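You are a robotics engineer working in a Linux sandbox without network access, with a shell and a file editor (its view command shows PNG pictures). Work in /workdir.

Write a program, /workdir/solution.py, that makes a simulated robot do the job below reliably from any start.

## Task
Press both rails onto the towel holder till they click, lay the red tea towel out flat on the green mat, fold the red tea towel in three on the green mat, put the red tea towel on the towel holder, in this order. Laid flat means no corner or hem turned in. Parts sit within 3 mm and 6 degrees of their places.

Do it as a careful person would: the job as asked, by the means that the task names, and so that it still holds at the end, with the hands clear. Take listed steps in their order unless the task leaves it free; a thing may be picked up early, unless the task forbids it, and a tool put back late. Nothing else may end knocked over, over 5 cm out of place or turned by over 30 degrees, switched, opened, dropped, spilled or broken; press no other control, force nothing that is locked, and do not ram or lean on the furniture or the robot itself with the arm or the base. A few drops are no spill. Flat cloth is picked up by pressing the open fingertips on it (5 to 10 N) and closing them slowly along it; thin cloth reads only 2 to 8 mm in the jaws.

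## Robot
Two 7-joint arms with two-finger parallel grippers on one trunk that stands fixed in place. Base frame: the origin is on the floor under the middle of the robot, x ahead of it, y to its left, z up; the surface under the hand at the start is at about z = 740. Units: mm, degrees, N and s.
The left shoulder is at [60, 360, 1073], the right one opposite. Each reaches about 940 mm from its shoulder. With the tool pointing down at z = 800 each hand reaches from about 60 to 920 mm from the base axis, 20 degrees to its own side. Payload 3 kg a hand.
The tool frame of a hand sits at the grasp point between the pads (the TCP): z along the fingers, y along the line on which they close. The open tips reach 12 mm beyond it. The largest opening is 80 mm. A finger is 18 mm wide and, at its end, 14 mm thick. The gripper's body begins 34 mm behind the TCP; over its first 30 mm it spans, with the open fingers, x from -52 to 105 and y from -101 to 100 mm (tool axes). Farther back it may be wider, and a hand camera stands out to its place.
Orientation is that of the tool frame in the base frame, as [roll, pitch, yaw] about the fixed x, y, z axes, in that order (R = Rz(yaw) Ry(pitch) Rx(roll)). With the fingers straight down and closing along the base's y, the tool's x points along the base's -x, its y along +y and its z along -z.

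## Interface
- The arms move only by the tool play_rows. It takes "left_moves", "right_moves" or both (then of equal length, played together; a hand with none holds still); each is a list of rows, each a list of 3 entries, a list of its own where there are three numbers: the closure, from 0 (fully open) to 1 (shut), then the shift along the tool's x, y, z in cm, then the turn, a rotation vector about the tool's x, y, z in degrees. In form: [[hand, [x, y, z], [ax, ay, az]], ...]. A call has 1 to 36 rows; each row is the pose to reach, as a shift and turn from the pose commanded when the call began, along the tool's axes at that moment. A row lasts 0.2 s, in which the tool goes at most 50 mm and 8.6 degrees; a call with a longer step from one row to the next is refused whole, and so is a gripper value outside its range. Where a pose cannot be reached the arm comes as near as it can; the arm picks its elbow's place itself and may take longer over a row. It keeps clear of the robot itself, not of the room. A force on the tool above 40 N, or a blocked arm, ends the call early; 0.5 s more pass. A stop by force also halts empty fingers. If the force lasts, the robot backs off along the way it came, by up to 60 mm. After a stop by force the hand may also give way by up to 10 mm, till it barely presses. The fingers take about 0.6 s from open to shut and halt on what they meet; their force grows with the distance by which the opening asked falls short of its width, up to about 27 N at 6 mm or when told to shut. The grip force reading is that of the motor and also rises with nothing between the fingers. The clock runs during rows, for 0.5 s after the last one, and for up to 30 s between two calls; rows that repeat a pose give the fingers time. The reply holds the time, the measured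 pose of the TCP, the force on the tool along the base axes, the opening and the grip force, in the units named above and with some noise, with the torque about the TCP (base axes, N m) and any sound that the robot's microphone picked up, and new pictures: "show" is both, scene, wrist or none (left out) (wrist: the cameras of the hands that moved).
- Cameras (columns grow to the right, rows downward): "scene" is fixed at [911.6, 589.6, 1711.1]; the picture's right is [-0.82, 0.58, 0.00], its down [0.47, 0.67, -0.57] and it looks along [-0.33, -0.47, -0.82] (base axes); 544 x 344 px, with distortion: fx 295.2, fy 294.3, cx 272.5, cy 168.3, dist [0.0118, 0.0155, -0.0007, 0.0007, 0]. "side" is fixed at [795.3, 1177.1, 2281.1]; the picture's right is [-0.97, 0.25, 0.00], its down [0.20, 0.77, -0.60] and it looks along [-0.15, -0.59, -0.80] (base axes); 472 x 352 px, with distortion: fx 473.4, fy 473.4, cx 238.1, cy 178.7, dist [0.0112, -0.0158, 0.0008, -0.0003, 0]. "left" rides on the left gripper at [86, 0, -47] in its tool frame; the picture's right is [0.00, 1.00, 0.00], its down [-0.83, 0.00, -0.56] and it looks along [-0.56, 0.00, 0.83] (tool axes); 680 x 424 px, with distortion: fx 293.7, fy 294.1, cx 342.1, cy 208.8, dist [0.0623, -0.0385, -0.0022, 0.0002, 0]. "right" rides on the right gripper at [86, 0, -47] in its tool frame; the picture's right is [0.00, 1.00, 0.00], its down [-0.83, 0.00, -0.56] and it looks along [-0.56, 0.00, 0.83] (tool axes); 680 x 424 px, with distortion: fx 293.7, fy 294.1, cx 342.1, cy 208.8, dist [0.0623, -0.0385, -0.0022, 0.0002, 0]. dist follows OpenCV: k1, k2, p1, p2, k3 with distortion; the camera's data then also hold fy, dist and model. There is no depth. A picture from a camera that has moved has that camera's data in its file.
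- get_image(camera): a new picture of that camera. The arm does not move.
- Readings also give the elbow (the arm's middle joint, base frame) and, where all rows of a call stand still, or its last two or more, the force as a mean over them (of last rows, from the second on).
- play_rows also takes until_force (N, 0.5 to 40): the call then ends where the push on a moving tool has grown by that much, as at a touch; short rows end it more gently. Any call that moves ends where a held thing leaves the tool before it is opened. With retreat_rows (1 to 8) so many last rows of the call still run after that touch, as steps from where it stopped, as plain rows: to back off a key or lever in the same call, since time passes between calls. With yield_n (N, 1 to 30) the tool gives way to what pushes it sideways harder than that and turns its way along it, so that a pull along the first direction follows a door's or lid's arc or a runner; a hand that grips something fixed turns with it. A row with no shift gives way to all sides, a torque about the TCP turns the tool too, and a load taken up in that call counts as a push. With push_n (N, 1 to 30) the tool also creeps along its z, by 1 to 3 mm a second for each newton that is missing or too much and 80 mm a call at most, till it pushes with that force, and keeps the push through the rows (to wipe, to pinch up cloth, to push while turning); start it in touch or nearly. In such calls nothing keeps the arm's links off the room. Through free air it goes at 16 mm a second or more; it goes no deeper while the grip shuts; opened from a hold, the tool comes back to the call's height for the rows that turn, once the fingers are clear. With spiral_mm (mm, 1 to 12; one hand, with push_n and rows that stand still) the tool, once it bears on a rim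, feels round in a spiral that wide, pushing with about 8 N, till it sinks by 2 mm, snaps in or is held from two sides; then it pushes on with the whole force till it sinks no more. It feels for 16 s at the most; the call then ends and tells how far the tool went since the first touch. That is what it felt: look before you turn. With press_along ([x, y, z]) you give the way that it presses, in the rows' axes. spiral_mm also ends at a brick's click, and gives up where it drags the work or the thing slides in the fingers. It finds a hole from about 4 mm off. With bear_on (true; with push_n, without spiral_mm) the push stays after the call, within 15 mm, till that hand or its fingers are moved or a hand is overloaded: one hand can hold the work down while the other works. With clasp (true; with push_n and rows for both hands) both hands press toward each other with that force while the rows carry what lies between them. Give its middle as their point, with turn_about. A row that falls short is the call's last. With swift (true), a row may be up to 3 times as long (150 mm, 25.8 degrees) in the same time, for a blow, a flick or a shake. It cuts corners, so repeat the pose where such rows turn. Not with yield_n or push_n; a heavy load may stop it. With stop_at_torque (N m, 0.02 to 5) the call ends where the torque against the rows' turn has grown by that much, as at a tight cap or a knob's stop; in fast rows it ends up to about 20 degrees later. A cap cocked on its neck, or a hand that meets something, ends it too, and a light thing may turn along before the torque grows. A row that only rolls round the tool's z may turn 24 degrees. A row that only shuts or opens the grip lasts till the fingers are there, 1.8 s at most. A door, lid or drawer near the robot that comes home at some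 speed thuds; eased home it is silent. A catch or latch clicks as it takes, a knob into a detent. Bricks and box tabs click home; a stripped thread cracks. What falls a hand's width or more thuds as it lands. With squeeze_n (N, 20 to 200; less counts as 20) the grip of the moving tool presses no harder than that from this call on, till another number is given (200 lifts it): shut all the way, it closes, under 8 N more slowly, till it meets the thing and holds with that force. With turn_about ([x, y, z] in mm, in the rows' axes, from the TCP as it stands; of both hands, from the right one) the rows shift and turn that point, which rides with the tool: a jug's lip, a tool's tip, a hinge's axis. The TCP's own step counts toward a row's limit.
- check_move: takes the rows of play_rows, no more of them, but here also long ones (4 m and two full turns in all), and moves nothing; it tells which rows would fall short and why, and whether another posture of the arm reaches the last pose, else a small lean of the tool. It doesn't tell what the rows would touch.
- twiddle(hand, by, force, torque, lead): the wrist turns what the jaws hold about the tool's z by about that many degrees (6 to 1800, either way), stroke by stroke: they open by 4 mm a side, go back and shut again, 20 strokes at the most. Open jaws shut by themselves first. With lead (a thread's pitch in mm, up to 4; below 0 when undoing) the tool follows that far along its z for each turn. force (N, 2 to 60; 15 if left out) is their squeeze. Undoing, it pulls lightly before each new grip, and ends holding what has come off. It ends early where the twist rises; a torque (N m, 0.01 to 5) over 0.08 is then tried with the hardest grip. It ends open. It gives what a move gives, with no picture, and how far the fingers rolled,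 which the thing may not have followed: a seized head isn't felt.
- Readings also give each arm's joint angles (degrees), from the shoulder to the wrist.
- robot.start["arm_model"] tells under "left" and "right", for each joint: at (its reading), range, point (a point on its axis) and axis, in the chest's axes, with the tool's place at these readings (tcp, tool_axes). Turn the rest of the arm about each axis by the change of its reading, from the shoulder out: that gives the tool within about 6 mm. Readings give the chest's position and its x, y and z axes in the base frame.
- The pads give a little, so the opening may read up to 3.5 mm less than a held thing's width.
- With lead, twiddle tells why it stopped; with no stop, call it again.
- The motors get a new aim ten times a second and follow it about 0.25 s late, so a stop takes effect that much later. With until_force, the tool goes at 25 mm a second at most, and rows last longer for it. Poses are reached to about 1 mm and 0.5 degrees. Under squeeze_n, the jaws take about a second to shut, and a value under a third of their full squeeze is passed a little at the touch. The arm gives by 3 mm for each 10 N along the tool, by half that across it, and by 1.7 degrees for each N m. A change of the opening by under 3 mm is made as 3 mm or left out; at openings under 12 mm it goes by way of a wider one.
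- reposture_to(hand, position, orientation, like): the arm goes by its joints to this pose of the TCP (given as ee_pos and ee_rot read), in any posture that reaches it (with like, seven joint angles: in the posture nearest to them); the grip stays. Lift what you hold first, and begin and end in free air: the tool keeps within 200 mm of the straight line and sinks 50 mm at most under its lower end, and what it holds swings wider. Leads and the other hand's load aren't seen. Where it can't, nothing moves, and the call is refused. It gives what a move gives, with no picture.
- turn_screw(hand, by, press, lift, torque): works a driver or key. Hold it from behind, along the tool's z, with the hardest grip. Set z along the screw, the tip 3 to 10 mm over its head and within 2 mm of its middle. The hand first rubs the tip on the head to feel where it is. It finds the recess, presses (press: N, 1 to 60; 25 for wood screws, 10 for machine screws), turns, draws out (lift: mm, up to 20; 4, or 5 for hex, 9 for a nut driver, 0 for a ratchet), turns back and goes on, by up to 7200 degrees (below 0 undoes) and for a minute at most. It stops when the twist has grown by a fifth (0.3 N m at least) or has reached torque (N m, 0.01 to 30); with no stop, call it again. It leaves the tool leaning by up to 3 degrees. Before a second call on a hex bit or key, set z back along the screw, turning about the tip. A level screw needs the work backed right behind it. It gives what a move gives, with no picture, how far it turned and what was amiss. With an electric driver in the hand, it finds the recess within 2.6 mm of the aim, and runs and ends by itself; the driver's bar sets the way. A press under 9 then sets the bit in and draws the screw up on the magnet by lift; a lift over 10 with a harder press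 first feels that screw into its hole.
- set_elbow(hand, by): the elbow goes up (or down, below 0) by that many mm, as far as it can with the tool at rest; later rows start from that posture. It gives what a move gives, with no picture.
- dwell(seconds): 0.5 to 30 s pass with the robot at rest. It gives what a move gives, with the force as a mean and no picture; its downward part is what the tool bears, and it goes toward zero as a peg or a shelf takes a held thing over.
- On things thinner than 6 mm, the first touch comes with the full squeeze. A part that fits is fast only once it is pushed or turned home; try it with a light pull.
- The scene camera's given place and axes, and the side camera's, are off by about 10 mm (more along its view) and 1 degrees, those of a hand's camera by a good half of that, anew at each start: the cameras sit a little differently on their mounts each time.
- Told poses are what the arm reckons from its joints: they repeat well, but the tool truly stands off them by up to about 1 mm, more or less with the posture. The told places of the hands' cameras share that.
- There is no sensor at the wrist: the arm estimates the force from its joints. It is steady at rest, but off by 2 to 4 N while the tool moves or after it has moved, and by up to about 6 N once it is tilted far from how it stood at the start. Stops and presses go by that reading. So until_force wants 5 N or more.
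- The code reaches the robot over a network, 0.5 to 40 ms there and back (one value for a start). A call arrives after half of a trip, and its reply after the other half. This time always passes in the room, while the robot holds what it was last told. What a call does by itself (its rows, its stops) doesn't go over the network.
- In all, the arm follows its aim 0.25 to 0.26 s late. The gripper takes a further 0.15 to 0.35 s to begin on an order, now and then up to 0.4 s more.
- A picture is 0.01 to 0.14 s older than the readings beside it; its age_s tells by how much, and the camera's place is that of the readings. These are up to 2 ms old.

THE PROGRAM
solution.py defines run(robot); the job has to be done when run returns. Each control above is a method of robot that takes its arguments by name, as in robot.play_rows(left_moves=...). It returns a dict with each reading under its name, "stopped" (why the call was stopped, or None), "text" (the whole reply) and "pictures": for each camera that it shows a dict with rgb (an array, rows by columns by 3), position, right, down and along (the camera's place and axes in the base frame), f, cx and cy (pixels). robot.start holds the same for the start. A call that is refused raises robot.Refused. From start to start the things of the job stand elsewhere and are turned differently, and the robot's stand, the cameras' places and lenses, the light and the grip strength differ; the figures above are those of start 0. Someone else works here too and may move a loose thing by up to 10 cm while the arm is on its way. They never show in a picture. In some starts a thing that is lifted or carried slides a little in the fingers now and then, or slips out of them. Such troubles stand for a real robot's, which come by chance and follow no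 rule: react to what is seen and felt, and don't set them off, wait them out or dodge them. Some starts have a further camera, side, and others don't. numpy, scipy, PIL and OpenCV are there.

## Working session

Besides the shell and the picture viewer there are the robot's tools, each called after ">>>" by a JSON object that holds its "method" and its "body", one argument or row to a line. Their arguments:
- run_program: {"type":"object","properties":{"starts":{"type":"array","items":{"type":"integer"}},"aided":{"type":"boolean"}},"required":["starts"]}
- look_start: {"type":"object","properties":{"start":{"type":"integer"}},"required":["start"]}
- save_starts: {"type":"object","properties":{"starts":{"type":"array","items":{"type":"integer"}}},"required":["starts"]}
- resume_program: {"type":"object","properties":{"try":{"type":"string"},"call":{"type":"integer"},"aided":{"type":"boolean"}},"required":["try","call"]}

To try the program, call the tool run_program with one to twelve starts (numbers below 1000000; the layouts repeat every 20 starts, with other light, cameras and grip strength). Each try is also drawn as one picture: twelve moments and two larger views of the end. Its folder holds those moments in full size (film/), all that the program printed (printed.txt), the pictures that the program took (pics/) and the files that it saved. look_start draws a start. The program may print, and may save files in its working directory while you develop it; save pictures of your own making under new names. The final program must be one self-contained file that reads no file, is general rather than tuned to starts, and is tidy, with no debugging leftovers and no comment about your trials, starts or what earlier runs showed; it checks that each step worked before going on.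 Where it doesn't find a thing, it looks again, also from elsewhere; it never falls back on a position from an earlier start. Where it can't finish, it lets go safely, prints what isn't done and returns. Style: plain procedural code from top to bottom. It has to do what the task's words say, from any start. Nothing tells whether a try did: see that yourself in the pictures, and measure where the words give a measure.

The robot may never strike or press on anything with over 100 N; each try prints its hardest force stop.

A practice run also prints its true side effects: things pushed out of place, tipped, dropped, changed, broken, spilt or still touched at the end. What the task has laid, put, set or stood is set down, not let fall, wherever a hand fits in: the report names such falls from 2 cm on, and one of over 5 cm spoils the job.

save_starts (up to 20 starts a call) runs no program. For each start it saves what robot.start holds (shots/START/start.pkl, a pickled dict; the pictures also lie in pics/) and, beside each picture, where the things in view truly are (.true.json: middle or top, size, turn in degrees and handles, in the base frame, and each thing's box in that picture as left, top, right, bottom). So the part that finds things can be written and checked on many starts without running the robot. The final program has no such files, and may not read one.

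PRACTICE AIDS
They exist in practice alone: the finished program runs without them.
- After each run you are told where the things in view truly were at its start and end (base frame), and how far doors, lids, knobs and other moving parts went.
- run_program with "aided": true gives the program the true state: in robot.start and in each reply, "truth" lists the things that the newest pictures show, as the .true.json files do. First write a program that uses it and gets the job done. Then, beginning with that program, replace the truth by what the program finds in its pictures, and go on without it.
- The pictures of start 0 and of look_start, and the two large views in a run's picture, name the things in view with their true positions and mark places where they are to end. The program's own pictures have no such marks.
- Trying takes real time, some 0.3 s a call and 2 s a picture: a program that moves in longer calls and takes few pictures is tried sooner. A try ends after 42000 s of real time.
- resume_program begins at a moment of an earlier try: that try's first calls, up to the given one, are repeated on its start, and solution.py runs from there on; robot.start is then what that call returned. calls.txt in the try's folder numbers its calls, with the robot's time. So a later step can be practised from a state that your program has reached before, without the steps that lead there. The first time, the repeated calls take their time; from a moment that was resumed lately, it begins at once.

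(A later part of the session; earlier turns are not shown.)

```bash
cd /workdir; cat src/10_head.py src/20_motion.py
```

```text
"""Mounts the rails on the towel holder, spreads and folds the tea towel, and lays it on the holder.

Lengths are in mm and angles in degrees, in the robot's base frame.
"""
import itertools

import cv2
import numpy as np
from scipy.optimize import least_squares
from scipy.spatial.transform import Rotation

TABLE = 740.0
MAT = (340.0, 510.0, 0.0)           # sizes: along a thing's own axis, across it, height
BOARD = (310.0, 220.0, 14.0)
BAR = (220.0, 18.0, 18.0)
BOARD_TOP = TABLE + BOARD[2]
FOOT = 30.0                         # a rail's bar stands on two feet of this height
BAR_HEIGHT = BOARD_TOP + FOOT + BAR[2] / 2
SEATED = BAR_HEIGHT - 6             # the tool's height when it holds a mounted rail
SEAT = 100.0                        # from the holder's axis to a row of pegs
FEELING = [(0, 0, 0), (0, 1.7, 0), (0, -1.7, 0), (1.7, 0, 0), (-1.7, 0, 0), (0, 0, 1), (0, 0, -1), (1.7, 1.7, 0),
           (-1.7, -1.7, 0), (1.7, -1.7, 0), (-1.7, 1.7, 0), (0, 3.4, 0), (0, -3.4, 0), (3.4, 0, 0), (-3.4, 0, 0)]
FEET = 70.0                         # from a rail's middle to its feet
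WALL = 640.0                        # how far the table reaches to the right of the mat's middle
FRONT = 215.0                       # and how far toward the robot
FROM_INSIDE = 80.0                  # yaws round this one keep the right wrist away from the wall
LONG, SHORT = 450.0, 280.0          # the towel's hems
FOLDING = [(0, 296), (160, 140), (112, 127), (68, 92), (42, 50), (33, 23)]      # from the lowest hem: onward, up
LANDING = [50, 46, 36, 26, 17]      # heights at which a held hem comes straight down at last
OPEN = 0.6                          # share of the towel that shows once only its hems are still amiss
KINKED, MISSING = 30, 60            # misfits given to a corner that lacks only its tip, and to one that doesn't show
RED = -1.15                         # tint level below which the towel begins
HANDS = ('left', 'right')
CAMERAS_OUT = {'left': -90, 'right': 90}      # yaws of two hands that hold cloth side by side
SHOULDER = {'left': np.array([60.0, 360.0, 1073.0]), 'right': np.array([60.0, -360.0, 1073.0])}
UPPER_ARM_ROLL = {'left': 90, 'right': 45}    # past this the elbow swings out, on the right toward the wall
USUAL_POSTURE = {'left': [-20, -25, 0, 140, 0, 65, -20], 'right': [0, -25, 0, 140, 0, 65, 0]}

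state = {}                          # latest readings, grip orders and camera corrections


# ---------------------------------------------------------------- geometry

def unit(v):
    v = np.asarray(v, float)
    return v / max(np.linalg.norm(v), 1e-9)


def heading(v):
    return float(np.degrees(np.arctan2(v[1], v[0])))


def way(angle):
    return np.array([np.cos(np.radians(angle)), np.sin(np.radians(angle))])


def nearest_turn(angle, wanted, period=180):
    return (angle - wanted + period / 2) % period - period / 2 + wanted


def at(xy, z):
    return np.array([xy[0], xy[1], z], float)


def down(yaw=0.0, pitch=0.0, roll=0.0):
    """Fingers down, the camera's side away from `yaw`; pitch tips the fingers back under the camera."""
    return Rotation.from_euler('ZYX', [yaw, pitch, roll], degrees=True).as_matrix() @ np.diag([-1.0, 1.0, -1.0])


# ---------------------------------------------------------------- moving

def pose(hand):
    readings = state['readings']
    return (np.array(readings[hand + '_ee_pos'], float),
            Rotation.from_euler('xyz', readings[hand + '_ee_rot'], degrees=True).as_matrix())


def gap(hand):
    return state['readings'][hand + '_width']


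def holds(*hands):
    return all(gap(hand) > 1.0 and state['opening'][hand] == 0 for hand in hands)


def spare_reach(hand, position, axes):
    """How much farther the arm could stretch or fold at this pose of the tool."""
    arm = position - 207 * axes[:, 2] - SHOULDER[hand]
    along = arm @ axes[:, 2]
    wrist = np.hypot(np.linalg.norm(arm - along * axes[:, 2]) - 88, along)
    return min(705 - wrist, wrist - 255)


def easy_yaw(hand, xy):
    """The yaw at which the wrist is near the middle of its range."""
    return heading(xy[:2] - SHOULDER[hand][:2]) + (-30 if hand == 'left' else 30)


def within_turn(hand, xy, yaw):
    return abs(nearest_turn(yaw - easy_yaw(hand, xy), 0, 360)) < 148


def yaw_of(axes):
    return heading(axes[:2, 1]) - 90


def spun(axes, angle):
    return Rotation.from_euler('z', angle, degrees=True).as_matrix() @ axes


def leanings(hand, position, yaw):
    """Poses with the fingers down but pointing more and more outward or inward."""
    outward = unit(position[:2] - SHOULDER[hand][:2])
    return [(position, Rotation.from_rotvec([lean * outward[1], -lean * outward[0], 0], degrees=True).as_matrix() @ down(yaw))
            for lean in sorted(range(-30, 46, 5), key=abs)]


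def over_rails(xy, yaw, camera_side=116):
    """Whether the gripper's body, out to that far on the camera's side, is over a rail with the fingers at these places."""
    over = np.zeros(np.size(xy) // 2, bool)
    for rail, along in itertools.product(state['rails'], np.linspace(-BAR[0] / 2, BAR[0] / 2, 9)):
        offset = np.reshape(xy, (-1, 2)) - rail['xy'] - along * way(rail['yaw'])
        over |= (offset @ way(yaw) > -64) & (offset @ way(yaw) < camera_side) & (np.abs(offset @ way(yaw + 90)) < 113)
    return over


def pitchings(hand, position, yaw):
    """Poses with the fingertips level and the hand pitched more and more, as far as table and rails allow."""
    cramped = position[2] < 780 and over_rails(position[:2], yaw)[0]
    return [(position, down(yaw, pitch)) for pitch in (0, -5, 5, -10, 10, -15, 15, -19, 20, 25, 30) if pitch > 15 or not cramped]


def arm_shape(hand, position, axes):
    """The wrist's bend at this pose with the elbow up, and rows of middle and radius that stand for arm and gripper."""
    flange = position - 207 * axes[:, 2]
    arm = flange - SHOULDER[hand]
    outward = unit(arm - (arm @ axes[:, 2]) * axes[:, 2])
    wrist = flange - 88 * outward
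    line, length = unit(wrist - SHOULDER[hand]), np.clip(np.linalg.norm(wrist - SHOULDER[hand]), 150, 715)
    along = (327 ** 2 - 393 ** 2 + length ** 2) / (2 * length)
    elbow = SHOULDER[hand] + along * line + np.sqrt(327 ** 2 - along ** 2) * unit([0, 0, 1] - line[2] * line)
    inner = np.cross(axes[:, 2], outward) * (1 if hand == 'left' else -1)
    balls = [(elbow + s * (wrist - elbow) + aside * inner, radius) for s, aside, radius in
             ((0, 0, 70), (0.2, 0, 62), (0.4, 15, 62), (0.55, 65, 42), (0.7, 80, 38), (0.85, 80, 42), (1, 80, 52), (1, 0, 52))]
    balls += [(position - back * axes[:, 2], 46) for back in (115, 160, 205, 250)]
    balls += [(position + axes @ [x, y, -62], 35) for x, y in ((0, -70), (0, -25), (0, 25), (0, 70), (72, 0), (-22, 0))]
    return (heading([(wrist - elbow) @ axes[:, 2], (wrist - elbow) @ outward]) - 12,
            np.array([np.r_[middle, radius] for middle, radius in balls]))


def arm_gap(one, other):
    return (np.linalg.norm(one[:, None, :3] - other[:, :3], axis=2) - one[:, None, 3] - other[:, 3]).min()


def easiest(options):
    """Of each hand's poses the first that lie within reach and keep the arms apart, and by how much they miss that.

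    A nearly straight wrist and an elbow behind the shoulder are avoided too, since the arm may swing round there.
    """
    rated = [[(min(spare_reach(hand, *option) - 8, 0), rank, *arm_shape(hand, *option), option)
              for rank, option in enumerate(poses)] for hand, poses in options.items()]
    best = None
    for choice in itertools.product(*rated):
        misses, ranks, bends, balls, poses = zip(*choice)
        miss = sum(misses) + (min(arm_gap(*balls) - 35, 0) if len(balls) == 2 else 0)
        merit = miss - 0.1 * sum(ranks) + 0.1 * sum(min(bend - 14, 0) for bend in bends)
        merit += 0.04 * sum(min(shape[0, 0] - 75, 0) for shape in balls)
        if best is None or merit > best[0]:
            best = merit, dict(zip(options, poses)), -miss
    return best[1:]


def leaning(hand, position, yaw):
    return easiest({hand: leanings(hand, position, yaw)})[0][hand]


def pitched(hand, position, yaw):
    return easiest({hand: pitchings(hand, position, yaw)})[0][hand]


def play(robot, rows, **options):
    """Plays rows of (position, axes, opening) in the base frame, one list for each hand that moves."""
    moves = {}
    for hand, poses in rows.items():
        start, axes = pose(hand)
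        moves[hand + '_moves'] = [[float(1 - opening / 80), ((position - start) @ axes / 10).tolist(),
                                   Rotation.from_matrix(axes.T @ turned).as_rotvec(degrees=True).tolist()]
                                  for position, turned, opening in poses]
    reply = state['readings'] = robot.play_rows(**moves, **options)
    for hand, poses in rows.items():
        state['opening'][hand] = poses[-1][2]
    heard = ' '.join(line for line in reply['text'].splitlines() if line.startswith('heard'))
    state['clicks'] += 'snap' in heard or 'click' in heard
    state['popped'] |= 'pop' in heard
    return not reply['stopped']


def travel(robot, step=45, rest=0, **named):
    """Takes hands through equally many waypoints (position, axes[, opening]); False if it was stopped."""
    routes = {hand: named.pop(hand) for hand in HANDS if hand in named}
    last = {hand: pose(hand) + (state['opening'][hand],) for hand in routes}
    rows = {hand: [] for hand in routes}
    for goals in zip(*routes.values()):
        goals = {hand: (tuple(goal) + last[hand][2:])[:3] for hand, goal in zip(routes, goals)}
        shifts = {hand: goal[0] - last[hand][0] for hand, goal in goals.items()}
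        turns = {hand: Rotation.from_matrix(last[hand][1].T @ goal[1]).as_rotvec() for hand, goal in goals.items()}
        count = int(0.99 + max(max(np.linalg.norm(shifts[hand]) / step, np.degrees(np.linalg.norm(turns[hand])) / 8)
                               for hand in routes))
        for hand, goal in goals.items():
            rows[hand] += [(last[hand][0] + s * shifts[hand],
                            last[hand][1] @ Rotation.from_rotvec(s * turns[hand]).as_matrix(), goal[2])
                           for s in np.arange(1, count + 1) / count]
        last = goals
    rows = {hand: poses + [last[hand]] * max(rest, not poses) for hand, poses in rows.items()}
    if not play(robot, {hand: poses[:36] for hand, poses in rows.items()}, **named):
        return False
    remaining = {hand: poses[36:] for hand, poses in rows.items() if len(poses) > 36}
    return not remaining or travel(robot, 49, **remaining, **named)


def lift_off(robot, hands):
    """Takes the fingertips off what they press on, slowly at first so that it doesn't spring."""
    here = {hand: pose(hand) + (state['opening'][hand],) for hand in hands}
    play(robot, {hand: [(position + [0, 0, rise], axes, opening) for rise in (1.5, 3, 5, 12, 40, 80)]
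                 for hand, (position, axes, opening) in here.items()})


def let_go(robot, hands, opening=50, rise=70):
    here = {hand: pose(hand) for hand in hands}
    play(robot, {hand: [(position, axes, opening)] for hand, (position, axes) in here.items()})
    travel(robot, **{hand: [(position + [0, 0, 15], axes), (position + [0, 0, rise], axes)]
                     for hand, (position, axes) in here.items()})


def press_and_slide(robot, touch, axes, shift, opening, force):
    """Presses the right fingertips on a thing and slides it over the table."""
    if not go_alone(robot, 'right', (touch + [0, 0, 90], axes, opening)):
        return
    travel(robot, right=[(touch + [0, 0, 12], axes)])
    travel(robot, step=4, until_force=6, right=[(touch - [0, 0, 8], axes)])
    position = pose('right')[0]
    steps = np.r_[0, 0, 0, np.linspace(0, 1, 2 + min(int(np.linalg.norm(shift) / 10), 28)), 1, 1]
    play(robot, {'right': [(position + s * at(shift, 0), axes, opening) for s in steps]}, push_n=force)
    lift_off(robot, ['right'])


def parked(hand):
    return at((440, 480 if hand == 'left' else -370), 1030), down(0, 25), 14


def viewpoint(hand, xy, yaw, height):
    """The pose from which the hand's camera sees a place on the table past the nearly shut fingers."""
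    for pitch in range(23, -26, -4):
        axes = down(yaw, pitch)
        sight = axes @ [-0.39, 0, 0.92]
        position = at(xy, TABLE) + sight * height / sight[2] - axes @ [86, 0, -47]
        if spare_reach(hand, position, axes) > 10:
            break
    return position, axes, 14


def raise_elbow(robot, hand):
    """Brings an elbow that has swung out sideways back over the arm."""
    outward = unit(pose(hand)[0][:2] - SHOULDER[hand][:2])
    elbow = np.array(state['readings'][hand + '_elbow'])[:2] - SHOULDER[hand][:2]
    if abs(elbow @ [-outward[1], outward[0]]) > 140:
        state['readings'] = robot.set_elbow(hand=hand, by=250)


def unroll(robot, hand, upper_limit=180):
    """Parks an empty hand by way of its joints if its forearm has rolled over or its upper arm past a limit; True if it did."""
    joints = state['readings'][hand + '_joint angles']
    if abs(joints[4]) < 115 and abs(joints[2]) < upper_limit or holds(hand):
        return False
    position, axes = pose(hand)
    if position[2] < 895:
        travel(robot, **{hand: [(at(position, 900), axes)]})
    position, axes, _ = parked(hand)
    try:
        state['readings'] = robot.reposture_to(hand=hand, position=position.tolist(), like=USUAL_POSTURE[hand],
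                                               orientation=Rotation.from_matrix(axes).as_euler('xyz', degrees=True).tolist())
    except robot.Refused:
        return False
    return True


def drawn_apart(places):
    """The two hands' places, moved out to their own sides till one arm can pass the other."""
    left, right = places['left'], places['right']
    low = min(right[1], max((left[1] + right[1]) / 2 - 170, -400))
    return {hand: np.array([max(places[hand][0], 370), y, places[hand][2]])
            for hand, y in zip(HANDS, (max(left[1], low + 340), low))}


def route_between(goals):
    """Waypoints to one pose for each hand: above the rails, clear of each other and with the wrists within their range."""
    starts = {hand: at(pose(hand)[0], max(pose(hand)[0][2], 850)) for hand in goals}
    leaving, nearing = starts, {hand: at(goal[0], max(goal[0][2], 850)) for hand, goal in goals.items()}
    if len(goals) == 2:
        leaving, nearing = drawn_apart(leaving), drawn_apart(nearing)
    routes = {}
    for hand, goal in goals.items():
        position, axes = pose(hand)
        turn = (nearest_turn(yaw_of(goal[1]), easy_yaw(hand, goal[0]), 360)
                - nearest_turn(yaw_of(axes), easy_yaw(hand, position), 360))
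        halfway = Rotation.from_matrix([spun(axes, turn / 2), spun(goal[1], -turn / 2)]).mean().as_matrix()
        routes[hand] = [(starts[hand], axes), (leaving[hand], axes), ((leaving[hand] + nearing[hand]) / 2, halfway, goal[2]),
                        (nearing[hand], goal[1]), goal]
    return routes


def go(robot, **goals):
    """Moves empty hands to one pose each; False if they didn't get there."""
    for hand in goals:
        unroll(robot, hand, UPPER_ARM_ROLL[hand])
    for _ in range(2):
        arrived = travel(robot, rest=1, **route_between(goals))
        for hand in goals:
            raise_elbow(robot, hand)
        if not any([unroll(robot, hand) for hand in goals]):
            break
    return arrived and all(np.linalg.norm(pose(hand)[0] - goal[0]) < 25 for hand, goal in goals.items())


def go_alone(robot, hand, goal):
    """Moves one hand to a pose while the other, unless it holds something, stands aside."""
    other = HANDS[hand == 'left']
    if holds(other) or np.linalg.norm(pose(other)[0] - parked(other)[0]) < 30:
        return go(robot, **{hand: goal})
    return go(robot, **{hand: goal, other: parked(other)})


def photo(robot, hand):
    return make_view(robot.get_image(camera=hand)['pictures'][hand], hand, *pose(hand), gap(hand))


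def look(robot, hand, xy, yaw, height):
    go_alone(robot, hand, viewpoint(hand, xy, yaw, height))
    return photo(robot, hand)
```

```bash
cd /workdir; cat src/60_cloth.py
```

```text
# ---------------------------------------------------------------- handling the towel

def touch_down(robot, poses, opening):
    """Brings the open fingertips down to these poses on the cloth."""
    farthest = max(touch[0] for touch, _ in poses.values())
    above = {hand: (touch + [0, 0, 45 if touch[0] < farthest - 100 else 95], axes, opening)
             for hand, (touch, axes) in poses.items()}
    if not (go(robot, **above) if len(above) == 2 else go_alone(robot, *next(iter(above.items())))):
        return False
    return travel(robot, **{hand: [(touch + [0, 0, rise], axes) for rise in (28, 14, 5, 0)]
                            for hand, (touch, axes) in poses.items()})


def pinch(robot, spots, opening=60):
    """Presses the open fingertips on the cloth and shuts them along it."""
    if not touch_down(robot, pinch_poses(spots)[0], opening):
        return False
    play(robot, {hand: [pose(hand) + (opening * share,) for share in (1, 1, 1, 1, 0.8, 0.6, 0.4, 0.2, 0, 0)] for hand in spots},
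         push_n=8)
    travel(robot, rest=1, **{hand: [(pose(hand)[0] + [0, 0, 12], pose(hand)[1])] for hand in spots})
    return holds(*spots)


def draw_hem(robot, spots, shifts):
    """Presses the open fingertips on a hem and slides it over the mat, which pulls the ridges out of the towel."""
    lasts, _ = pinch_poses({hand: (xy + shifts[hand], yaw) for hand, (xy, yaw) in spots.items()})
    if touch_down(robot, {hand: (last - at(shifts[hand], 0), axes) for hand, (last, axes) in lasts.items()}, 60):
        steps = np.r_[0, 0, 0, 0, np.linspace(0.05, 1, 9), 1]
        play(robot, {hand: [(pose(hand)[0] + s * at(shift, 0), pose(hand)[1], 60) for s in steps]
                     for hand, shift in shifts.items()}, push_n=7)
    lift_off(robot, HANDS)


def put_down(robot):
    """Lowers whatever cloth is still held to the table, away from its edge and from the holder, and opens both hands."""
    high = [hand for hand in HANDS if holds(hand) and pose(hand)[0][2] > surface(pose(hand)[0][:2]) + 45]
    if high:
        middle = state['mat']['xy']
        places = np.array([pose(hand)[0] for hand in high])
        shift = np.array([np.clip(middle[0] + 20, 500, 640) - places[:, 0].mean(), max(middle[1] - 150 - places[:, 1].min(), 0), 0])
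        for hand in HANDS:
            if hand not in high and not holds(hand):
                go(robot, **{hand: parked(hand)})
        for step in (40, 20):
            routes = {hand: [leaning(hand, place + shift, yaw_of(pose(hand)[1])),
                             pitched(hand, at(place + shift, TABLE + 28), yaw_of(pose(hand)[1]))]
                      for hand, place in zip(high, places)}
            if max(pose(hand)[0][2] for hand in high) > TABLE + 45:
                travel(robot, step=step, **routes)
                places = np.array([pose(hand)[0] for hand in high])
                shift = np.array([40, 0, 0])
    shut = [hand for hand in HANDS if state['opening'][hand] == 0]
    if shut:
        let_go(robot, shut, 60)


def grip_tip(robot, hand, towel, tip):
    """Pinches the towel as near to a point of its rim as both fingertips fit, and farther in if that fails."""
    for attempt in range(3):
        tip = towel['rim'][np.argmin(np.linalg.norm(towel['rim'] - tip, axis=1))]
        inward = unit(towel['points'][np.linalg.norm(towel['points'] - tip, axis=1) < 60].mean(0) - tip)
        spot = pinch_spot(towel, hand, tip + (5 + 25 * attempt) * inward, easy_yaw(hand, tip), 75)
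        if not spot:
            break
        if pinch(robot, {hand: spot}, opening=56 + 6 * attempt):
            return True
        let_go(robot, [hand], 60)
        towel = spot_towel(look(robot, hand, tip + 60 * inward, 0, 400))
        if not towel:
            break
    return False


def hang_and_trail(robot, hand):
    """Lets the towel hang from one hand, then lays it in a band along the mat; returns where the band begins."""
    middle = state['mat']['xy']
    side, yaw = (1, -70) if hand == 'left' else (-1, 70)
    begin = np.array([np.clip(middle[0] - 20, 470, 570), middle[1] / 2 - 60 if hand == 'left' else 170])
    position, axes = pose(hand)
    high, low = at(begin, 1275), at(begin + [0, side * (510 if hand == 'left' else 290)], 775)
    lifted = at(position, 1050) + 0.3 * at(begin - position[:2], 0)
    route = [(position + [0, 0, 60], axes), leaning(hand, lifted, easy_yaw(hand, lifted)), leaning(hand, high, yaw)]
    if travel(robot, rest=3, **{hand: route}) and holds(hand) and travel(robot, **{hand: [pitched(hand, low, yaw)]}):
        return begin if holds(hand) else None
    return None


def carry_both(robot, turns, places, **options):
    """Takes both hands through (middle, z, half their distance, yaw), each turned by its own angle from that yaw."""
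    route = []
    for middle, z, half, yaw in places:
        tilted = pitchings if z < 800 else leanings
        route.append(easiest({hand: tilted(hand, at(middle + side * half * way(yaw + 90), z), yaw + turns[hand])
                              for hand, side in zip(HANDS, (1, -1))})[0])
    if not travel(robot, **options, **{hand: [poses[hand] for poses in route] for hand in HANDS}):
        return False
    return holds(*HANDS) and all(np.linalg.norm(pose(hand)[0] - route[-1][hand][0]) < 25 for hand in HANDS)


def between_hands():
    """The middle between the hands, half their distance, and the way they face."""
    left, right = pose('left')[0][:2], pose('right')[0][:2]
    return (left + right) / 2, np.linalg.norm(left - right) / 2, nearest_turn(heading(left - right) - 90, 0, 360)


def hang(robot, turns, place, top, widest):
    """Lifts what both hands hold till it hangs free over a place and draws it taut; half its width, or None if it slipped."""
    middle, half, yaw = between_hands()
    half = min(half, widest - 15)
    if not carry_both(robot, turns, [(middle + s * (place - middle), z, half, yaw * turned) for s, z, turned in
                                     ((0.1, 830, 0.8), (0.45, (top + 860) / 2, 0.4), (0.85, top + 15, 0), (1, top, 0))],
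                      step=40, rest=1):
        return None
    slack = carry_both(robot, turns, [(place, top, widest, 0)], step=5, until_force=5)
    return between_hands()[1] - (0 if slack else 3) if holds(*HANDS) else None


def hang_and_lay(robot, turns, widest, hanging, end, onward):
    """Lets the towel hang from both hands and lays it along x till they are at `end`, or as far on as it needs."""
    begin = np.array([np.clip(end[0] - onward * (hanging + 35), max(340, state['mat']['xy'][0] - FRONT + 10), 850), end[1]])
    end = np.array([max(end[0], begin[0] + hanging), end[1]]) if onward > 0 else end
    half = hang(robot, turns, begin, TABLE + hanging + 55, widest)
    return bool(half) and carry_both(robot, turns, [(end, TABLE + height, half, 0) for height in LANDING], step=35)


def lay_flat(robot, onward):
    """Lays the towel on the mat from the long hem whose corners the hands hold.

    The fingertips open pressed on it, the inner one standing still, so that the outer one draws the pinched cloth flat.
    """
    middle = state['mat']['xy']
    if hang_and_lay(robot, CAMERAS_OUT, LONG / 2 - 8, 225, np.array([max(middle[0] + onward * 55, 375), middle[1]]), onward):
        steps = [(0, 0)] * 4 + [(7, 14), (14, 28), (21, 42), (28, 56), (34, 56), (40, 56), (46, 56), (46, 56)]
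        play(robot, {hand: [(pose(hand)[0] + [onward * shift, 0, 0], pose(hand)[1], opening) for shift, opening in steps]
                     for hand in HANDS}, push_n=6)
        lift_off(robot, HANDS)


def first_tip(towel, hand, attempt):
    """A true corner within the hand's reach; else, and every third time, a tip on another side than before."""
    corners = [corner['xy'] for corner in true_corners(towel) if corner['misfit'] < 18 and attempt % 3 < 2]
    outward = towel['rim'] - towel['xy']
    merit = np.linalg.norm(outward, axis=1) * (attempt % 3 < 2) + 0.3 * outward @ way(90 + 130 * attempt * (hand == 'left'))
    tips = corners + list(towel['rim'][np.argsort(-merit)])
    return next((xy for xy in tips if spare_reach(hand, at(xy, TABLE + 14), down(0, -15)) > 0), tips[0])


def open_out(robot, towel, attempt):
    """Works toward a lie in which a long hem shows.

    Hung by any part and trailed, the towel ends in a corner. Held there too, it hangs folded on the line between
    the hands, and laid down like that it shows other corners with their hems.
    """
    middle = state['mat']['xy']
    hand = 'left' if towel['xy'][1] > middle[1] - 120 else 'right'
    begin = hang_and_trail(robot, hand) if grip_tip(robot, hand, towel, first_tip(towel, hand, attempt)) else None
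    towel = hand == 'left' and begin is not None and spot_towel(look(robot, 'right', begin + [0, 110], 0, 400))
    if towel and grip_tip(robot, 'right', towel, towel['rim'][np.argmin(towel['rim'][:, 1])]):
        turns = {hand: nearest_turn(yaw_of(pose(hand)[1]) - between_hands()[2], CAMERAS_OUT[hand], 360) for hand in HANDS}
        hang_and_lay(robot, turns, 240, 245, np.array([max(middle[0] + 90, 620), middle[1] / 2 + 30]), 1)


def spread_towel(robot, xy):
    """Works the towel till it lies flat on the mat; returns how it lies then."""
    last_way, attempts, lays, open_lays, draws = 0, 0, 0, 0, 0
    for _ in range(40):
        towel = look_at_towel(robot, xy)
        if not towel or lies_flat(towel, open_lays // 3):
            return towel
        if state['board']['xy'][1] > clear_place()[1] + 35 and np.linalg.norm(towel['xy'] - state['board']['xy']) > 200:
            if not move_holder(robot, clear_place()):
                break
            continue
        drawing = hem_to_draw(towel, last_way) if draws < 2 else None
        hem = choose_hem(towel, last_way) if not drawing and lays < (10 if towel['opened'] > OPEN else 2) else None
        if drawing:
            draw_hem(robot, *drawing)
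            draws += 1
        elif hem:
            spots, last_way = hem
            lays, open_lays, draws = lays + 1, open_lays + (towel['opened'] > OPEN), 0
            if pinch(robot, spots, 56):
                lay_flat(robot, last_way)
        else:
            open_out(robot, towel, attempts)
            last_way, attempts, lays, draws = 0, attempts + 1, 0, 0
        put_down(robot)
        xy = state['mat']['xy'] + [20, 20 if drawing or hem else 50]
    return None


def fold_towel(robot, towel, attempt):
    """Lifts the towel at a third of its length, lays its long end on the mat and the two other thirds back over that."""
    choices = fold_pinches(towel)
    if not choices or not pinch(robot, choices[attempt % len(choices)]):
        return False
    held, _, facing = between_hands()
    onward = -np.sign((towel['xy'] - held) @ way(facing)) * way(0)
    middle = state['mat']['xy']
    hem = middle + [np.clip(520 - middle[0], -50, 50), 80] - LONG / 6 * onward
    half = hang(robot, CAMERAS_OUT, hem - 5 * onward, TABLE + 320, SHORT / 2)
    if not half or not carry_both(robot, CAMERAS_OUT, [(hem + along * onward, TABLE + height, half, 0)
                                                       for along, height in FOLDING], step=20):
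        return False
    here = {hand: pose(hand) for hand in HANDS}
    play(robot, {hand: [(position + at(-onward * shift, rise), axes, 30) for shift, rise in
                        ((0, 0), (13, 1), (26, 2), (38, 3), (47, 20), (47, 60))]
                 for hand, (position, axes) in here.items()})
    return True


def carry_plan(towel):
    """Which end of the folded towel to take and at which yaw, and the way and yaw for laying it on the holder."""
    middle, _, _, angle = outline_box(towel)
    strip = towel['points'][np.abs((towel['points'] - middle) @ way(angle + 90)) < 15] - middle
    board, plans = state['board'], []
    for lead, onward, flip in itertools.product((angle, angle + 180), (board['yaw'], board['yaw'] + 180), (-90, 90)):
        grip = middle + ((strip @ way(lead)).max() - 36) * way(lead)
        begin, end = (board['xy'] + s * way(onward) for s in (-140, 145))
        yaws = [nearest_turn(course + flip, easy_yaw('right', xy), 360) for course, xy in ((lead, grip), (onward, end))]
        strain = max(abs(yaw - easy_yaw('right', xy)) for yaw, xy in zip(yaws, (grip, end)))
        spare = min(spare_reach('right', at(xy, z), down(0)) for xy, z in
                    ((grip, TABLE + 20), (begin, BOARD_TOP + 265), (end, BOARD_TOP + 20)))
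        room = min(room_at_wall(xy, yaws[1]) for xy in (begin, end)) - 10 - 200 * over_rails(grip, yaws[0])[0]
        plans.append((min(spare, 10) + 3 * min(room, 0) - max(strain, 90) - 0.05 * abs(yaws[1] - yaws[0]),
                      (grip, way(lead), yaws[0], way(onward), yaws[1])))
    return max(plans, key=lambda item: item[0])[1]


def scoop(robot, grip, outward, yaw):
    """Pinches the folded towel with one fingertip on the mat just past its end, which turns all layers up between the pads."""
    axes = down(yaw, 0, -2.5 * np.sign(outward @ way(yaw + 90)))
    if not go_alone(robot, 'right', (at(grip, TABLE + 70), axes, 80)):
        return False
    travel(robot, right=[(at(grip, TABLE + z), axes) for z in (45, 33, 24, 17)])
    play(robot, {'right': [pose('right') + (width,) for width in (80, 80, 80, 70, 60, 50, 40, 30, 20, 10, 0, 0)]}, push_n=10)
    travel(robot, step=25, rest=1, right=[(at(grip, TABLE + 30), axes), (at(grip - 25 * outward, TABLE + 100), axes)])
    return holds('right')


def lay_end(robot, xy, onward, yaw):
    """Draws the held end of the folded towel down to a place, and lets the part between the pads fall onward."""
    z, axes = surface(xy) + 19, down(yaw, 8)
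    route = [(at(xy - back * onward, z + rise), down(yaw, pitch)) for back, rise, pitch in ((45, 40, 0), (12, 14, 5), (0, 0, 8))]
    if not travel(robot, step=25, rest=1, right=route) or not holds('right'):
        return False
    play(robot, {'right': [(at(xy + on * onward, z + rise), axes, width) for on, rise, width in
                           ((0, 0, 70), (4, 1, 70), (12, 2, 70), (20, 3, 70), (20, 3, 70), (26, 18, 70), (42, 28, 70), (50, 70, 70))]})
    return True


def carry_stack(robot, towel):
    """Lifts the folded towel by one end and draws it onto the holder between the rails; False if it slipped."""
    grip, outward, yaw, onward, last_yaw = carry_plan(towel)
    if not scoop(robot, grip, outward, yaw):
        return False
    if not 3.3 < gap('right') < 7:
        lay_end(robot, grip + 5 * outward, outward, yaw)
        return False
    middle, end = towel['xy'], state['board']['xy'] + 92 * onward
    top, begin = BAR_HEIGHT + 275, end - 228 * onward
    route = [(at(middle, top - 70), yaw)]
    route += [(at(middle + s * (begin - middle), top), yaw + s * (last_yaw - yaw)) for s in np.sin(np.linspace(0, np.pi / 2, 21)) ** 2]
    route += [(at(begin, BOARD_TOP + 265), last_yaw)]
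    if not travel(robot, step=35, rest=5, right=[leaning('right', place, turn) for place, turn in route]) or not holds('right'):
        return False
    travel(robot, step=25, right=[(at(begin + 12 * onward, BOARD_TOP + 222), down(last_yaw))])
    return lay_end(robot, end, onward, last_yaw)
```

```bash
cd /workdir; cat src/50_cloth_vision.py src/90_run.py
```

```text
# ---------------------------------------------------------------- seeing the towel

def spot_towel(view, z=TABLE + 2):
    """The towel from above: its patch, its rim and the run of its stripes."""
    middle = state['mat']['xy']
    grid = plan_grid(middle + [3 - FRONT, -660], middle + [480, 640], 1.5)
    level = levels(view, grid, z)
    red = cv2.morphologyEx((level < RED).astype(np.uint8), cv2.MORPH_OPEN, disc(3))
    patches = blobs(cv2.morphologyEx(red, cv2.MORPH_CLOSE, disc(13)), 2500)
    if not patches:
        return None
    mask = patches[0]
    blue = np.nan_to_num(plan(view, 'logs', grid, z)[..., 2])
    core = cv2.erode(red, disc(5)).astype(np.float32)
    red_blue = cv2.blur(blue * core, (31, 31)) / np.maximum(cv2.blur(core, (31, 31)), 1e-3)
    white = (blue > red_blue + 1.0) & (level < 0.25)
    mask = mask | (white & (cv2.dilate(mask.astype(np.uint8), disc(11)) > 0))
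    mask = cv2.morphologyEx(mask.astype(np.uint8), cv2.MORPH_CLOSE, disc(5))
    contour = max(cv2.findContours(mask, cv2.RETR_EXTERNAL, cv2.CHAIN_APPROX_NONE)[0], key=len)
    mask = cv2.fillPoly(np.zeros_like(mask), [contour], 1)
    rim = grid[contour[:, 0, 1], contour[:, 0, 0]]
    run = np.r_[0, np.cumsum(np.linalg.norm(np.diff(rim, axis=0), axis=1))]
    rim = np.stack([np.interp(np.arange(0, run[-1], 2.0), run, rim[:, k]) for k in (0, 1)], 1)
    slope = np.gradient(smooth(np.nan_to_num(level)))
    points = grid[mask > 0]
    return {'grid': grid, 'mask': mask, 'rim': rim, 'points': points, 'xy': points.mean(0),
            'opened': len(points) * 1.5 ** 2 / (LONG * SHORT), 'level': level, 'paleness': blue - red_blue,
            'stripes': -(slope[0] + 1j * slope[1]) ** 2 * cv2.erode(mask, disc(7)),
            'cut_off': np.isnan(level[cv2.dilate(mask, disc(7)) > 0]).sum() > 20}


def cells_of(towel, points):
    cells = np.rint((points - towel['grid'][0, 0]) / 1.5).astype(int)
    return (np.clip(cells[..., 0], 0, towel['mask'].shape[0] - 1), np.clip(cells[..., 1], 0, towel['mask'].shape[1] - 1))


def stripe_run(towel, xy, radius):
    """Heading of the stripes round a place, and how well they agree on it (0 to 1)."""
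    near = towel['points'][np.linalg.norm(towel['points'] - xy, axis=1) < radius]
    votes = towel['stripes'][cells_of(towel, near)]
    return np.degrees(np.angle(votes.sum())) / 2, abs(votes.sum()) / (np.abs(votes).sum() + 1e-9)


def true_corners(towel):
    """Corners of the rim where one hem runs with the stripes and the other across them, the squarest first.

    `long` and `inward` lead along these two hems, and `white` tells the long hem that has a stripe on it from the other.
    """
    rim = towel['rim']
    back, ahead = np.roll(rim, 18, 0) - rim, np.roll(rim, -18, 0) - rim
    sharpness = np.sum(back * ahead, 1) / (np.linalg.norm(back, axis=1) * np.linalg.norm(ahead, axis=1) + 1e-9)
    corners = []
    for k in np.argsort(-sharpness):
        if sharpness[k] < -0.5:
            break
        around = np.roll(rim, 26 - k, 0)[:53]
        if sharpness[k] < np.roll(sharpness, 10 - k)[:21].max():
            continue
        middles = [around[:22].mean(0), around[31:].mean(0)]
        sides = [np.linalg.eigh(np.cov(part.T))[1][:, 1] for part in (around[:22], around[31:])]
        sides = [side * np.sign(side @ (middle - rim[k])) for side, middle in zip(sides, middles)]
        if abs(sides[0] @ sides[1]) > 0.5:
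            continue
        xy = middles[0] + sides[0] * np.linalg.solve(np.c_[sides[0], -sides[1]], middles[1] - middles[0])[0]
        inside = xy + 28 * (sides[0] + sides[1])
        if not towel['mask'][cells_of(towel, inside)] or np.linalg.norm(xy - rim[k]) > 9:
            continue
        beyond = xy + np.array([20 * sides[0] - 6 * sides[1], 20 * sides[1] - 6 * sides[0]])
        if np.isnan(towel['level'][cells_of(towel, beyond)]).any():
            continue
        stripes, agreement = stripe_run(towel, inside, 30)
        long, short = sorted(sides, key=lambda side: -abs(side @ way(stripes)))
        misfit = abs(nearest_turn(heading(long) - stripes, 0)) + abs(nearest_turn(heading(short) - stripes - 90, 0))
        if misfit < KINKED and agreement > 0.55:
            inward = way(heading(long) + 90) * np.sign(way(heading(long) + 90) @ short)
            across = xy + np.arange(-12, 6)[:, None, None] * inward + np.arange(10, 36, 3)[:, None] * long
            paleness = towel['paleness'][cells_of(towel, across)].mean(1)
            corners.append({'xy': xy, 'long': long, 'inward': inward, 'misfit': misfit,
                            'white': (paleness - np.maximum(np.minimum.accumulate(paleness), 0)).max() > 0.3})
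    return sorted(corners, key=lambda corner: corner['misfit'])


def outline_box(towel):
    """Middle, length, width and heading of the smallest rectangle round the towel."""
    middle, size, angle = cv2.minAreaRect(towel['rim'].astype(np.float32))
    return np.array(middle), max(size), min(size), angle + 90 * (size[1] > size[0])


def off_mat(towel):
    """By how much the towel stands out over the mat's edge."""
    mat = state['mat']
    local = (towel['rim'] - mat['xy']) @ np.array([way(mat['yaw']), way(mat['yaw'] + 90)]).T
    return (np.abs(local) - mat['size'][:2] / 2).max()


def hem_ends(towel, corners, side):
    """The left and right end of the near (-1) or far (1) long hem of a towel that lies about along y.

    An end is a true corner if one shows there, else the outermost point, described like one.
    """
    along = way(nearest_turn(stripe_run(towel, towel['xy'], LONG)[0], 90))
    outward = side * way(heading(along) - 90)
    ends = []
    for way_out in (along, -along):
        tip = towel['rim'][np.argmax(towel['rim'] @ (way_out + 1.5 * outward))]
        fitting = [corner for corner in corners if corner['long'] @ way_out < -0.85 and corner['inward'] @ outward < -0.85
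                   and np.linalg.norm(corner['xy'] - tip) < 110]
        near = towel['rim'][np.linalg.norm(towel['rim'] - tip, axis=1) < 55]
        squared = sum(axis * (near @ axis).max() for axis in (way_out, outward))
        xy, misfit = (squared, KINKED) if np.linalg.norm(near - squared, axis=1).min() < 19 else (tip, MISSING)
        ends.append(fitting[0] if fitting else {'xy': xy, 'long': -way_out, 'inward': -outward, 'misfit': misfit, 'white': None})
    return ends


def hem_from(towel, corner):
    """The left and right end of the long hem that leads from a true corner into the rest of the towel."""
    offsets = towel['rim'] - corner['xy']
    tip = towel['rim'][np.argmax(offsets @ corner['long'] - 0.5 * np.abs(offsets @ corner['inward']))]
    back = unit(corner['xy'] - tip)
    far = {'xy': tip, 'long': back, 'inward': unit(corner['inward'] - (corner['inward'] @ back) * back), 'misfit': MISSING}
    return sorted([corner, far], key=lambda end: -end['xy'][1])


def lies_flat(towel, kinks):
    """Whether all four corners show, that many at most with a kinked tip, each hem is whole, and all is on the mat."""
    corners = true_corners(towel)
    ends = hem_ends(towel, corners, -1) + hem_ends(towel, corners, 1)
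    spans = sorted(np.linalg.norm(a['xy'] - b['xy']) for a, b in itertools.combinations(ends, 2))
    misfits = [end['misfit'] for end in ends]
    return (MISSING not in misfits and misfits.count(KINKED) <= kinks and spans[0] > SHORT - 26 and spans[2] > LONG - 22
            and towel['opened'] > 0.915 and off_mat(towel) < 2)


def lies_folded(towel):
    _, length, breadth, _ = outline_box(towel)
    return (SHORT - 22 < length < SHORT + 22 and LONG / 3 - 18 < breadth < LONG / 3 + 25
            and towel['opened'] * LONG * SHORT > 0.85 * length * breadth)


def on_holder(towel):
    return np.all(np.abs(on_board(towel['rim'])).max(0) < [BOARD[0] / 2 + 25, SEAT])


def look_at_towel(robot, xy, hand='left', z=TABLE + 2):
    """The whole towel, seen from above its middle; it is sought all over the table if need be."""
    elsewhere = [state['mat']['xy'] + [0, y] for y in (0, 330, -330)]
    towel = None
    for _ in range(5):
        towel = spot_towel(look(robot, hand, xy, 0, 470), z)
        if towel and np.linalg.norm(towel['xy'] - xy) < (45 if towel['cut_off'] else 110):
            break
        if not towel and not elsewhere:
            break
        xy = towel['xy'] if towel else elsewhere.pop(0)
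        hand = 'left' if xy[1] > -130 else 'right'
    return towel


def clear_of_holder(xy, yaw):
    """Whether a hand that pinches there keeps its fingers off the board and its body off the rails."""
    board = state['board']
    local = (np.reshape(xy, (-1, 2)) - board['xy']) @ np.array([way(board['yaw']), way(board['yaw'] + 90)]).T
    clear = np.all(np.abs(local) < [105, 45], 1) | np.any(np.abs(local) > np.array(BOARD[:2]) / 2 + 48, 1)
    return clear & ~over_rails(xy, yaw, 62)


def pinch_poses(spots):
    """For each hand the pose with its fingertips on the cloth at (xy, yaw), and by how much reach and room fall short."""
    options = {}
    for hand, (xy, yaw) in spots.items():
        touch = at(xy, surface(xy) + 4)
        options[hand] = [(touch - 12 * axes[:, 2] + [0, 0, 9 * abs(axes[2, 0])], axes)
                         for _, axes in pitchings(hand, touch, yaw)]
    return easiest(options)


def pinch_spot(towel, hand, wanted, yaw, freedom=0):
    """The place and yaw nearest to the wanted ones at which both open fingertips land on cloth."""
    near = towel['points'][np.linalg.norm(towel['points'] - wanted, axis=1) < 130][::3]
    best = None
    for turn in np.arange(-freedom, freedom + 1, 15):
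        tips = np.array([a * way(yaw + turn) + b * way(yaw + turn + 90) for a in (-7, 7) for b in (-37, -31, 0, 31, 37)])
        fits = towel['mask'][cells_of(towel, near[:, None] + tips)].all(1) & clear_of_holder(near, yaw + turn)
        costs = np.where(fits, np.linalg.norm(near - wanted, axis=1) + 0.08 * abs(turn), np.inf)
        if fits.any() and (best is None or costs.min() < best[0]):
            spot = near[costs.argmin()], yaw + turn
            if within_turn(hand, *spot) and pinch_poses({hand: spot})[1] < 13:
                best = costs.min(), spot


def choose_hem(towel, last_way):
    """Pinches at both ends of the long hem that is fittest to lay the towel from, and the way along x for it, or None.

    The pinches gather the short hems, and the way keeps the same face up.
    """
    corners, choices = true_corners(towel), []
    hems = [hem_ends(towel, corners, side) for side in (-1, 1) if towel['opened'] > OPEN]
    for ends in hems + [hem_from(towel, corner) for corner in corners if corner['misfit'] < 12]:
        hem = ends[0]['xy'] - ends[1]['xy']
        span, side = np.linalg.norm(hem), -np.sign(ends[0]['inward'] @ way(heading(hem) - 90))
        if not 0.7 * LONG < span < LONG + 15 or abs(heading(hem) - 90) > 65:
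            continue
        wanted = [end['xy'] + 10 * end['long'] + 41 * end['inward'] for end in ends]
        spots = {hand: pinch_spot(towel, hand, xy, heading(end['long'])) for hand, xy, end in zip(HANDS, wanted, ends)}
        if all(spots.values()) and pinch_poses(spots)[1] < 20:
            astray = max(np.linalg.norm(spot[0] - xy) for spot, xy in zip(spots.values(), wanted))
            misfit = ends[0]['misfit'] + ends[1]['misfit']
            if astray < 90:
                choices.append((min(span, LONG - 30) - astray / 2 - misfit - 90 * (side == last_way) - 10 * side, spots, side))
    return max(choices, key=lambda choice: choice[0])[1:] if choices else None


def hem_to_draw(towel, last_way):
    """Where to press on the long hem that lies farthest inside its place on the mat, and the shifts to take it there.

    The hem that was let go last may be turned under, so it counts only if the short hems are nearly whole.
    """
    mat, corners, choices = state['mat'], true_corners(towel), []
    hems = {side: hem_ends(towel, corners, side) for side in (-1, 1)}
    breadth = min(np.linalg.norm(near['xy'] - far['xy']) for near, far in zip(*hems.values()))
    for side, ends in hems.items():
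        hem = ends[0]['xy'] - ends[1]['xy']
        whole = np.linalg.norm(hem) > LONG - 25 and abs(heading(hem) - 90) < 20 and max(end['misfit'] for end in ends) < MISSING
        if whole and (side == -last_way or breadth > 230 and ends[0]['white'] == ends[1]['white'] is not None):
            place = mat['xy'] + side * (SHORT / 2 + 4) * way(mat['yaw'])
            shifts = {hand: place + out * np.linalg.norm(hem) / 2 * way(mat['yaw'] + 90) - end['xy']
                      for hand, end, out in zip(HANDS, ends, (1, -1))}
            spots = {hand: (end['xy'] + 62 * end['long'] + 12 * end['inward'], heading(hem) - 90) for hand, end in zip(HANDS, ends)}
            room = side * np.mean([shift[0] for shift in shifts.values()])
            if room > 8 and towel['opened'] > OPEN + 0.08:
                choices.append((room + 30 * (side == -last_way), spots, shifts))
    return max(choices, key=lambda choice: choice[0])[1:] if choices else None


def fold_pinches(towel):
    """Pairs of pinches at both long hems, a third of the way along them, the easiest first."""
    middle, length, _, angle = outline_box(towel)
    across, choices = way(nearest_turn(angle + 90, 0)), []
    for third in (middle - length / 6 * way(angle), middle + length / 6 * way(angle)):
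        strip = (towel['points'][np.abs((towel['points'] - third) @ way(angle)) < 5] - third) @ across
        near, far = third + strip.min() * across, third + strip.max() * across
        for order in (1, -1):
            spots = {hand: pinch_spot(towel, hand, xy + 10 * way_in, heading(way_in))
                     for hand, (xy, way_in) in zip(HANDS[::order], ((near, across), (far, -across)))}
            if all(spots.values()):
                choices.append((pinch_poses(spots)[1] + order * (near[1] + far[1]) / 200, spots))
    return [spots for _, spots in sorted(choices, key=lambda choice: choice[0])]


# ---------------------------------------------------------------- the job

def stow_towel(robot, towel):
    """Slides the holder back beside the folded towel and lays that on it; returns how the towel lies then."""
    short = max(state['home'][1] + holder_reach()[1] + 20 - towel['rim'][:, 1].min(), 0)
    if not move_holder(robot, state['home'] + short * unit(state['board']['xy'] - state['home'])):
        return None
    for _ in range(3):
        towel = look_at_towel(robot, towel['xy'], 'right')
        if not towel or not lies_folded(towel) or off_mat(towel) > 30:
            break
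        carried = carry_stack(robot, towel)
        put_down(robot)
        if carried:
            look_at_holder(robot)
            return look_at_towel(robot, state['board']['xy'], 'right', BOARD_TOP + 6)
    return towel


def do_job(robot):
    """Goes through the steps in their order; returns what is left undone, or None."""
    if not survey(robot):
        return 'the mat or the holder was not found, so nothing was begun'
    if not mount_rails(robot):
        return 'the rails are not both clicked on; the towel was not begun'
    if not move_holder(robot, clear_place()):
        return 'the holder could not be slid clear of the mat; the towel was not begun'
    undone, xy = 'the towel is not folded in three and on the holder', state['mat']['xy'] + [0, MAT[1] / 2]
    for attempt in range(5):
        towel = spread_towel(robot, xy)
        if not towel:
            undone = 'the towel is not laid flat, folded or on the holder'
            break
        folded = fold_towel(robot, towel, attempt)
        put_down(robot)
        xy = state['mat']['xy']
        towel = folded and look_at_towel(robot, xy + [0, 60])
        if towel and lies_folded(towel) and off_mat(towel) < 2:
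            towel = stow_towel(robot, towel)
            if not towel:
                break
            if lies_folded(towel) and on_holder(towel):
                undone = None
                break
            xy = towel['xy']
    astray = np.linalg.norm(state['board']['xy'] - state['home']) > 35
    if (astray or state['popped']) and not move_holder(robot, state['home'] if astray else state['board']['xy']):
        return (undone + '; ' if undone else '') + 'the holder is not back in its place with both rails on'
    return undone


def run(robot):
    state.clear()
    state.update(readings=robot.start, opening={hand: 80 for hand in HANDS}, clicks=0, clicked=set(), popped=False,
                 rails=[], tints={}, mount={hand: np.zeros(6) for hand in HANDS})
    try:
        undone = do_job(robot)
    except robot.Refused as refusal:
        undone = f'the job broke off at a refused move ({refusal})'
    put_down(robot)
    go(robot, **{hand: parked(hand) for hand in HANDS})
    print(f'Not done: {undone}.' if undone else 'Done: both rails clicked on, the towel folded in three and on the holder.')
```

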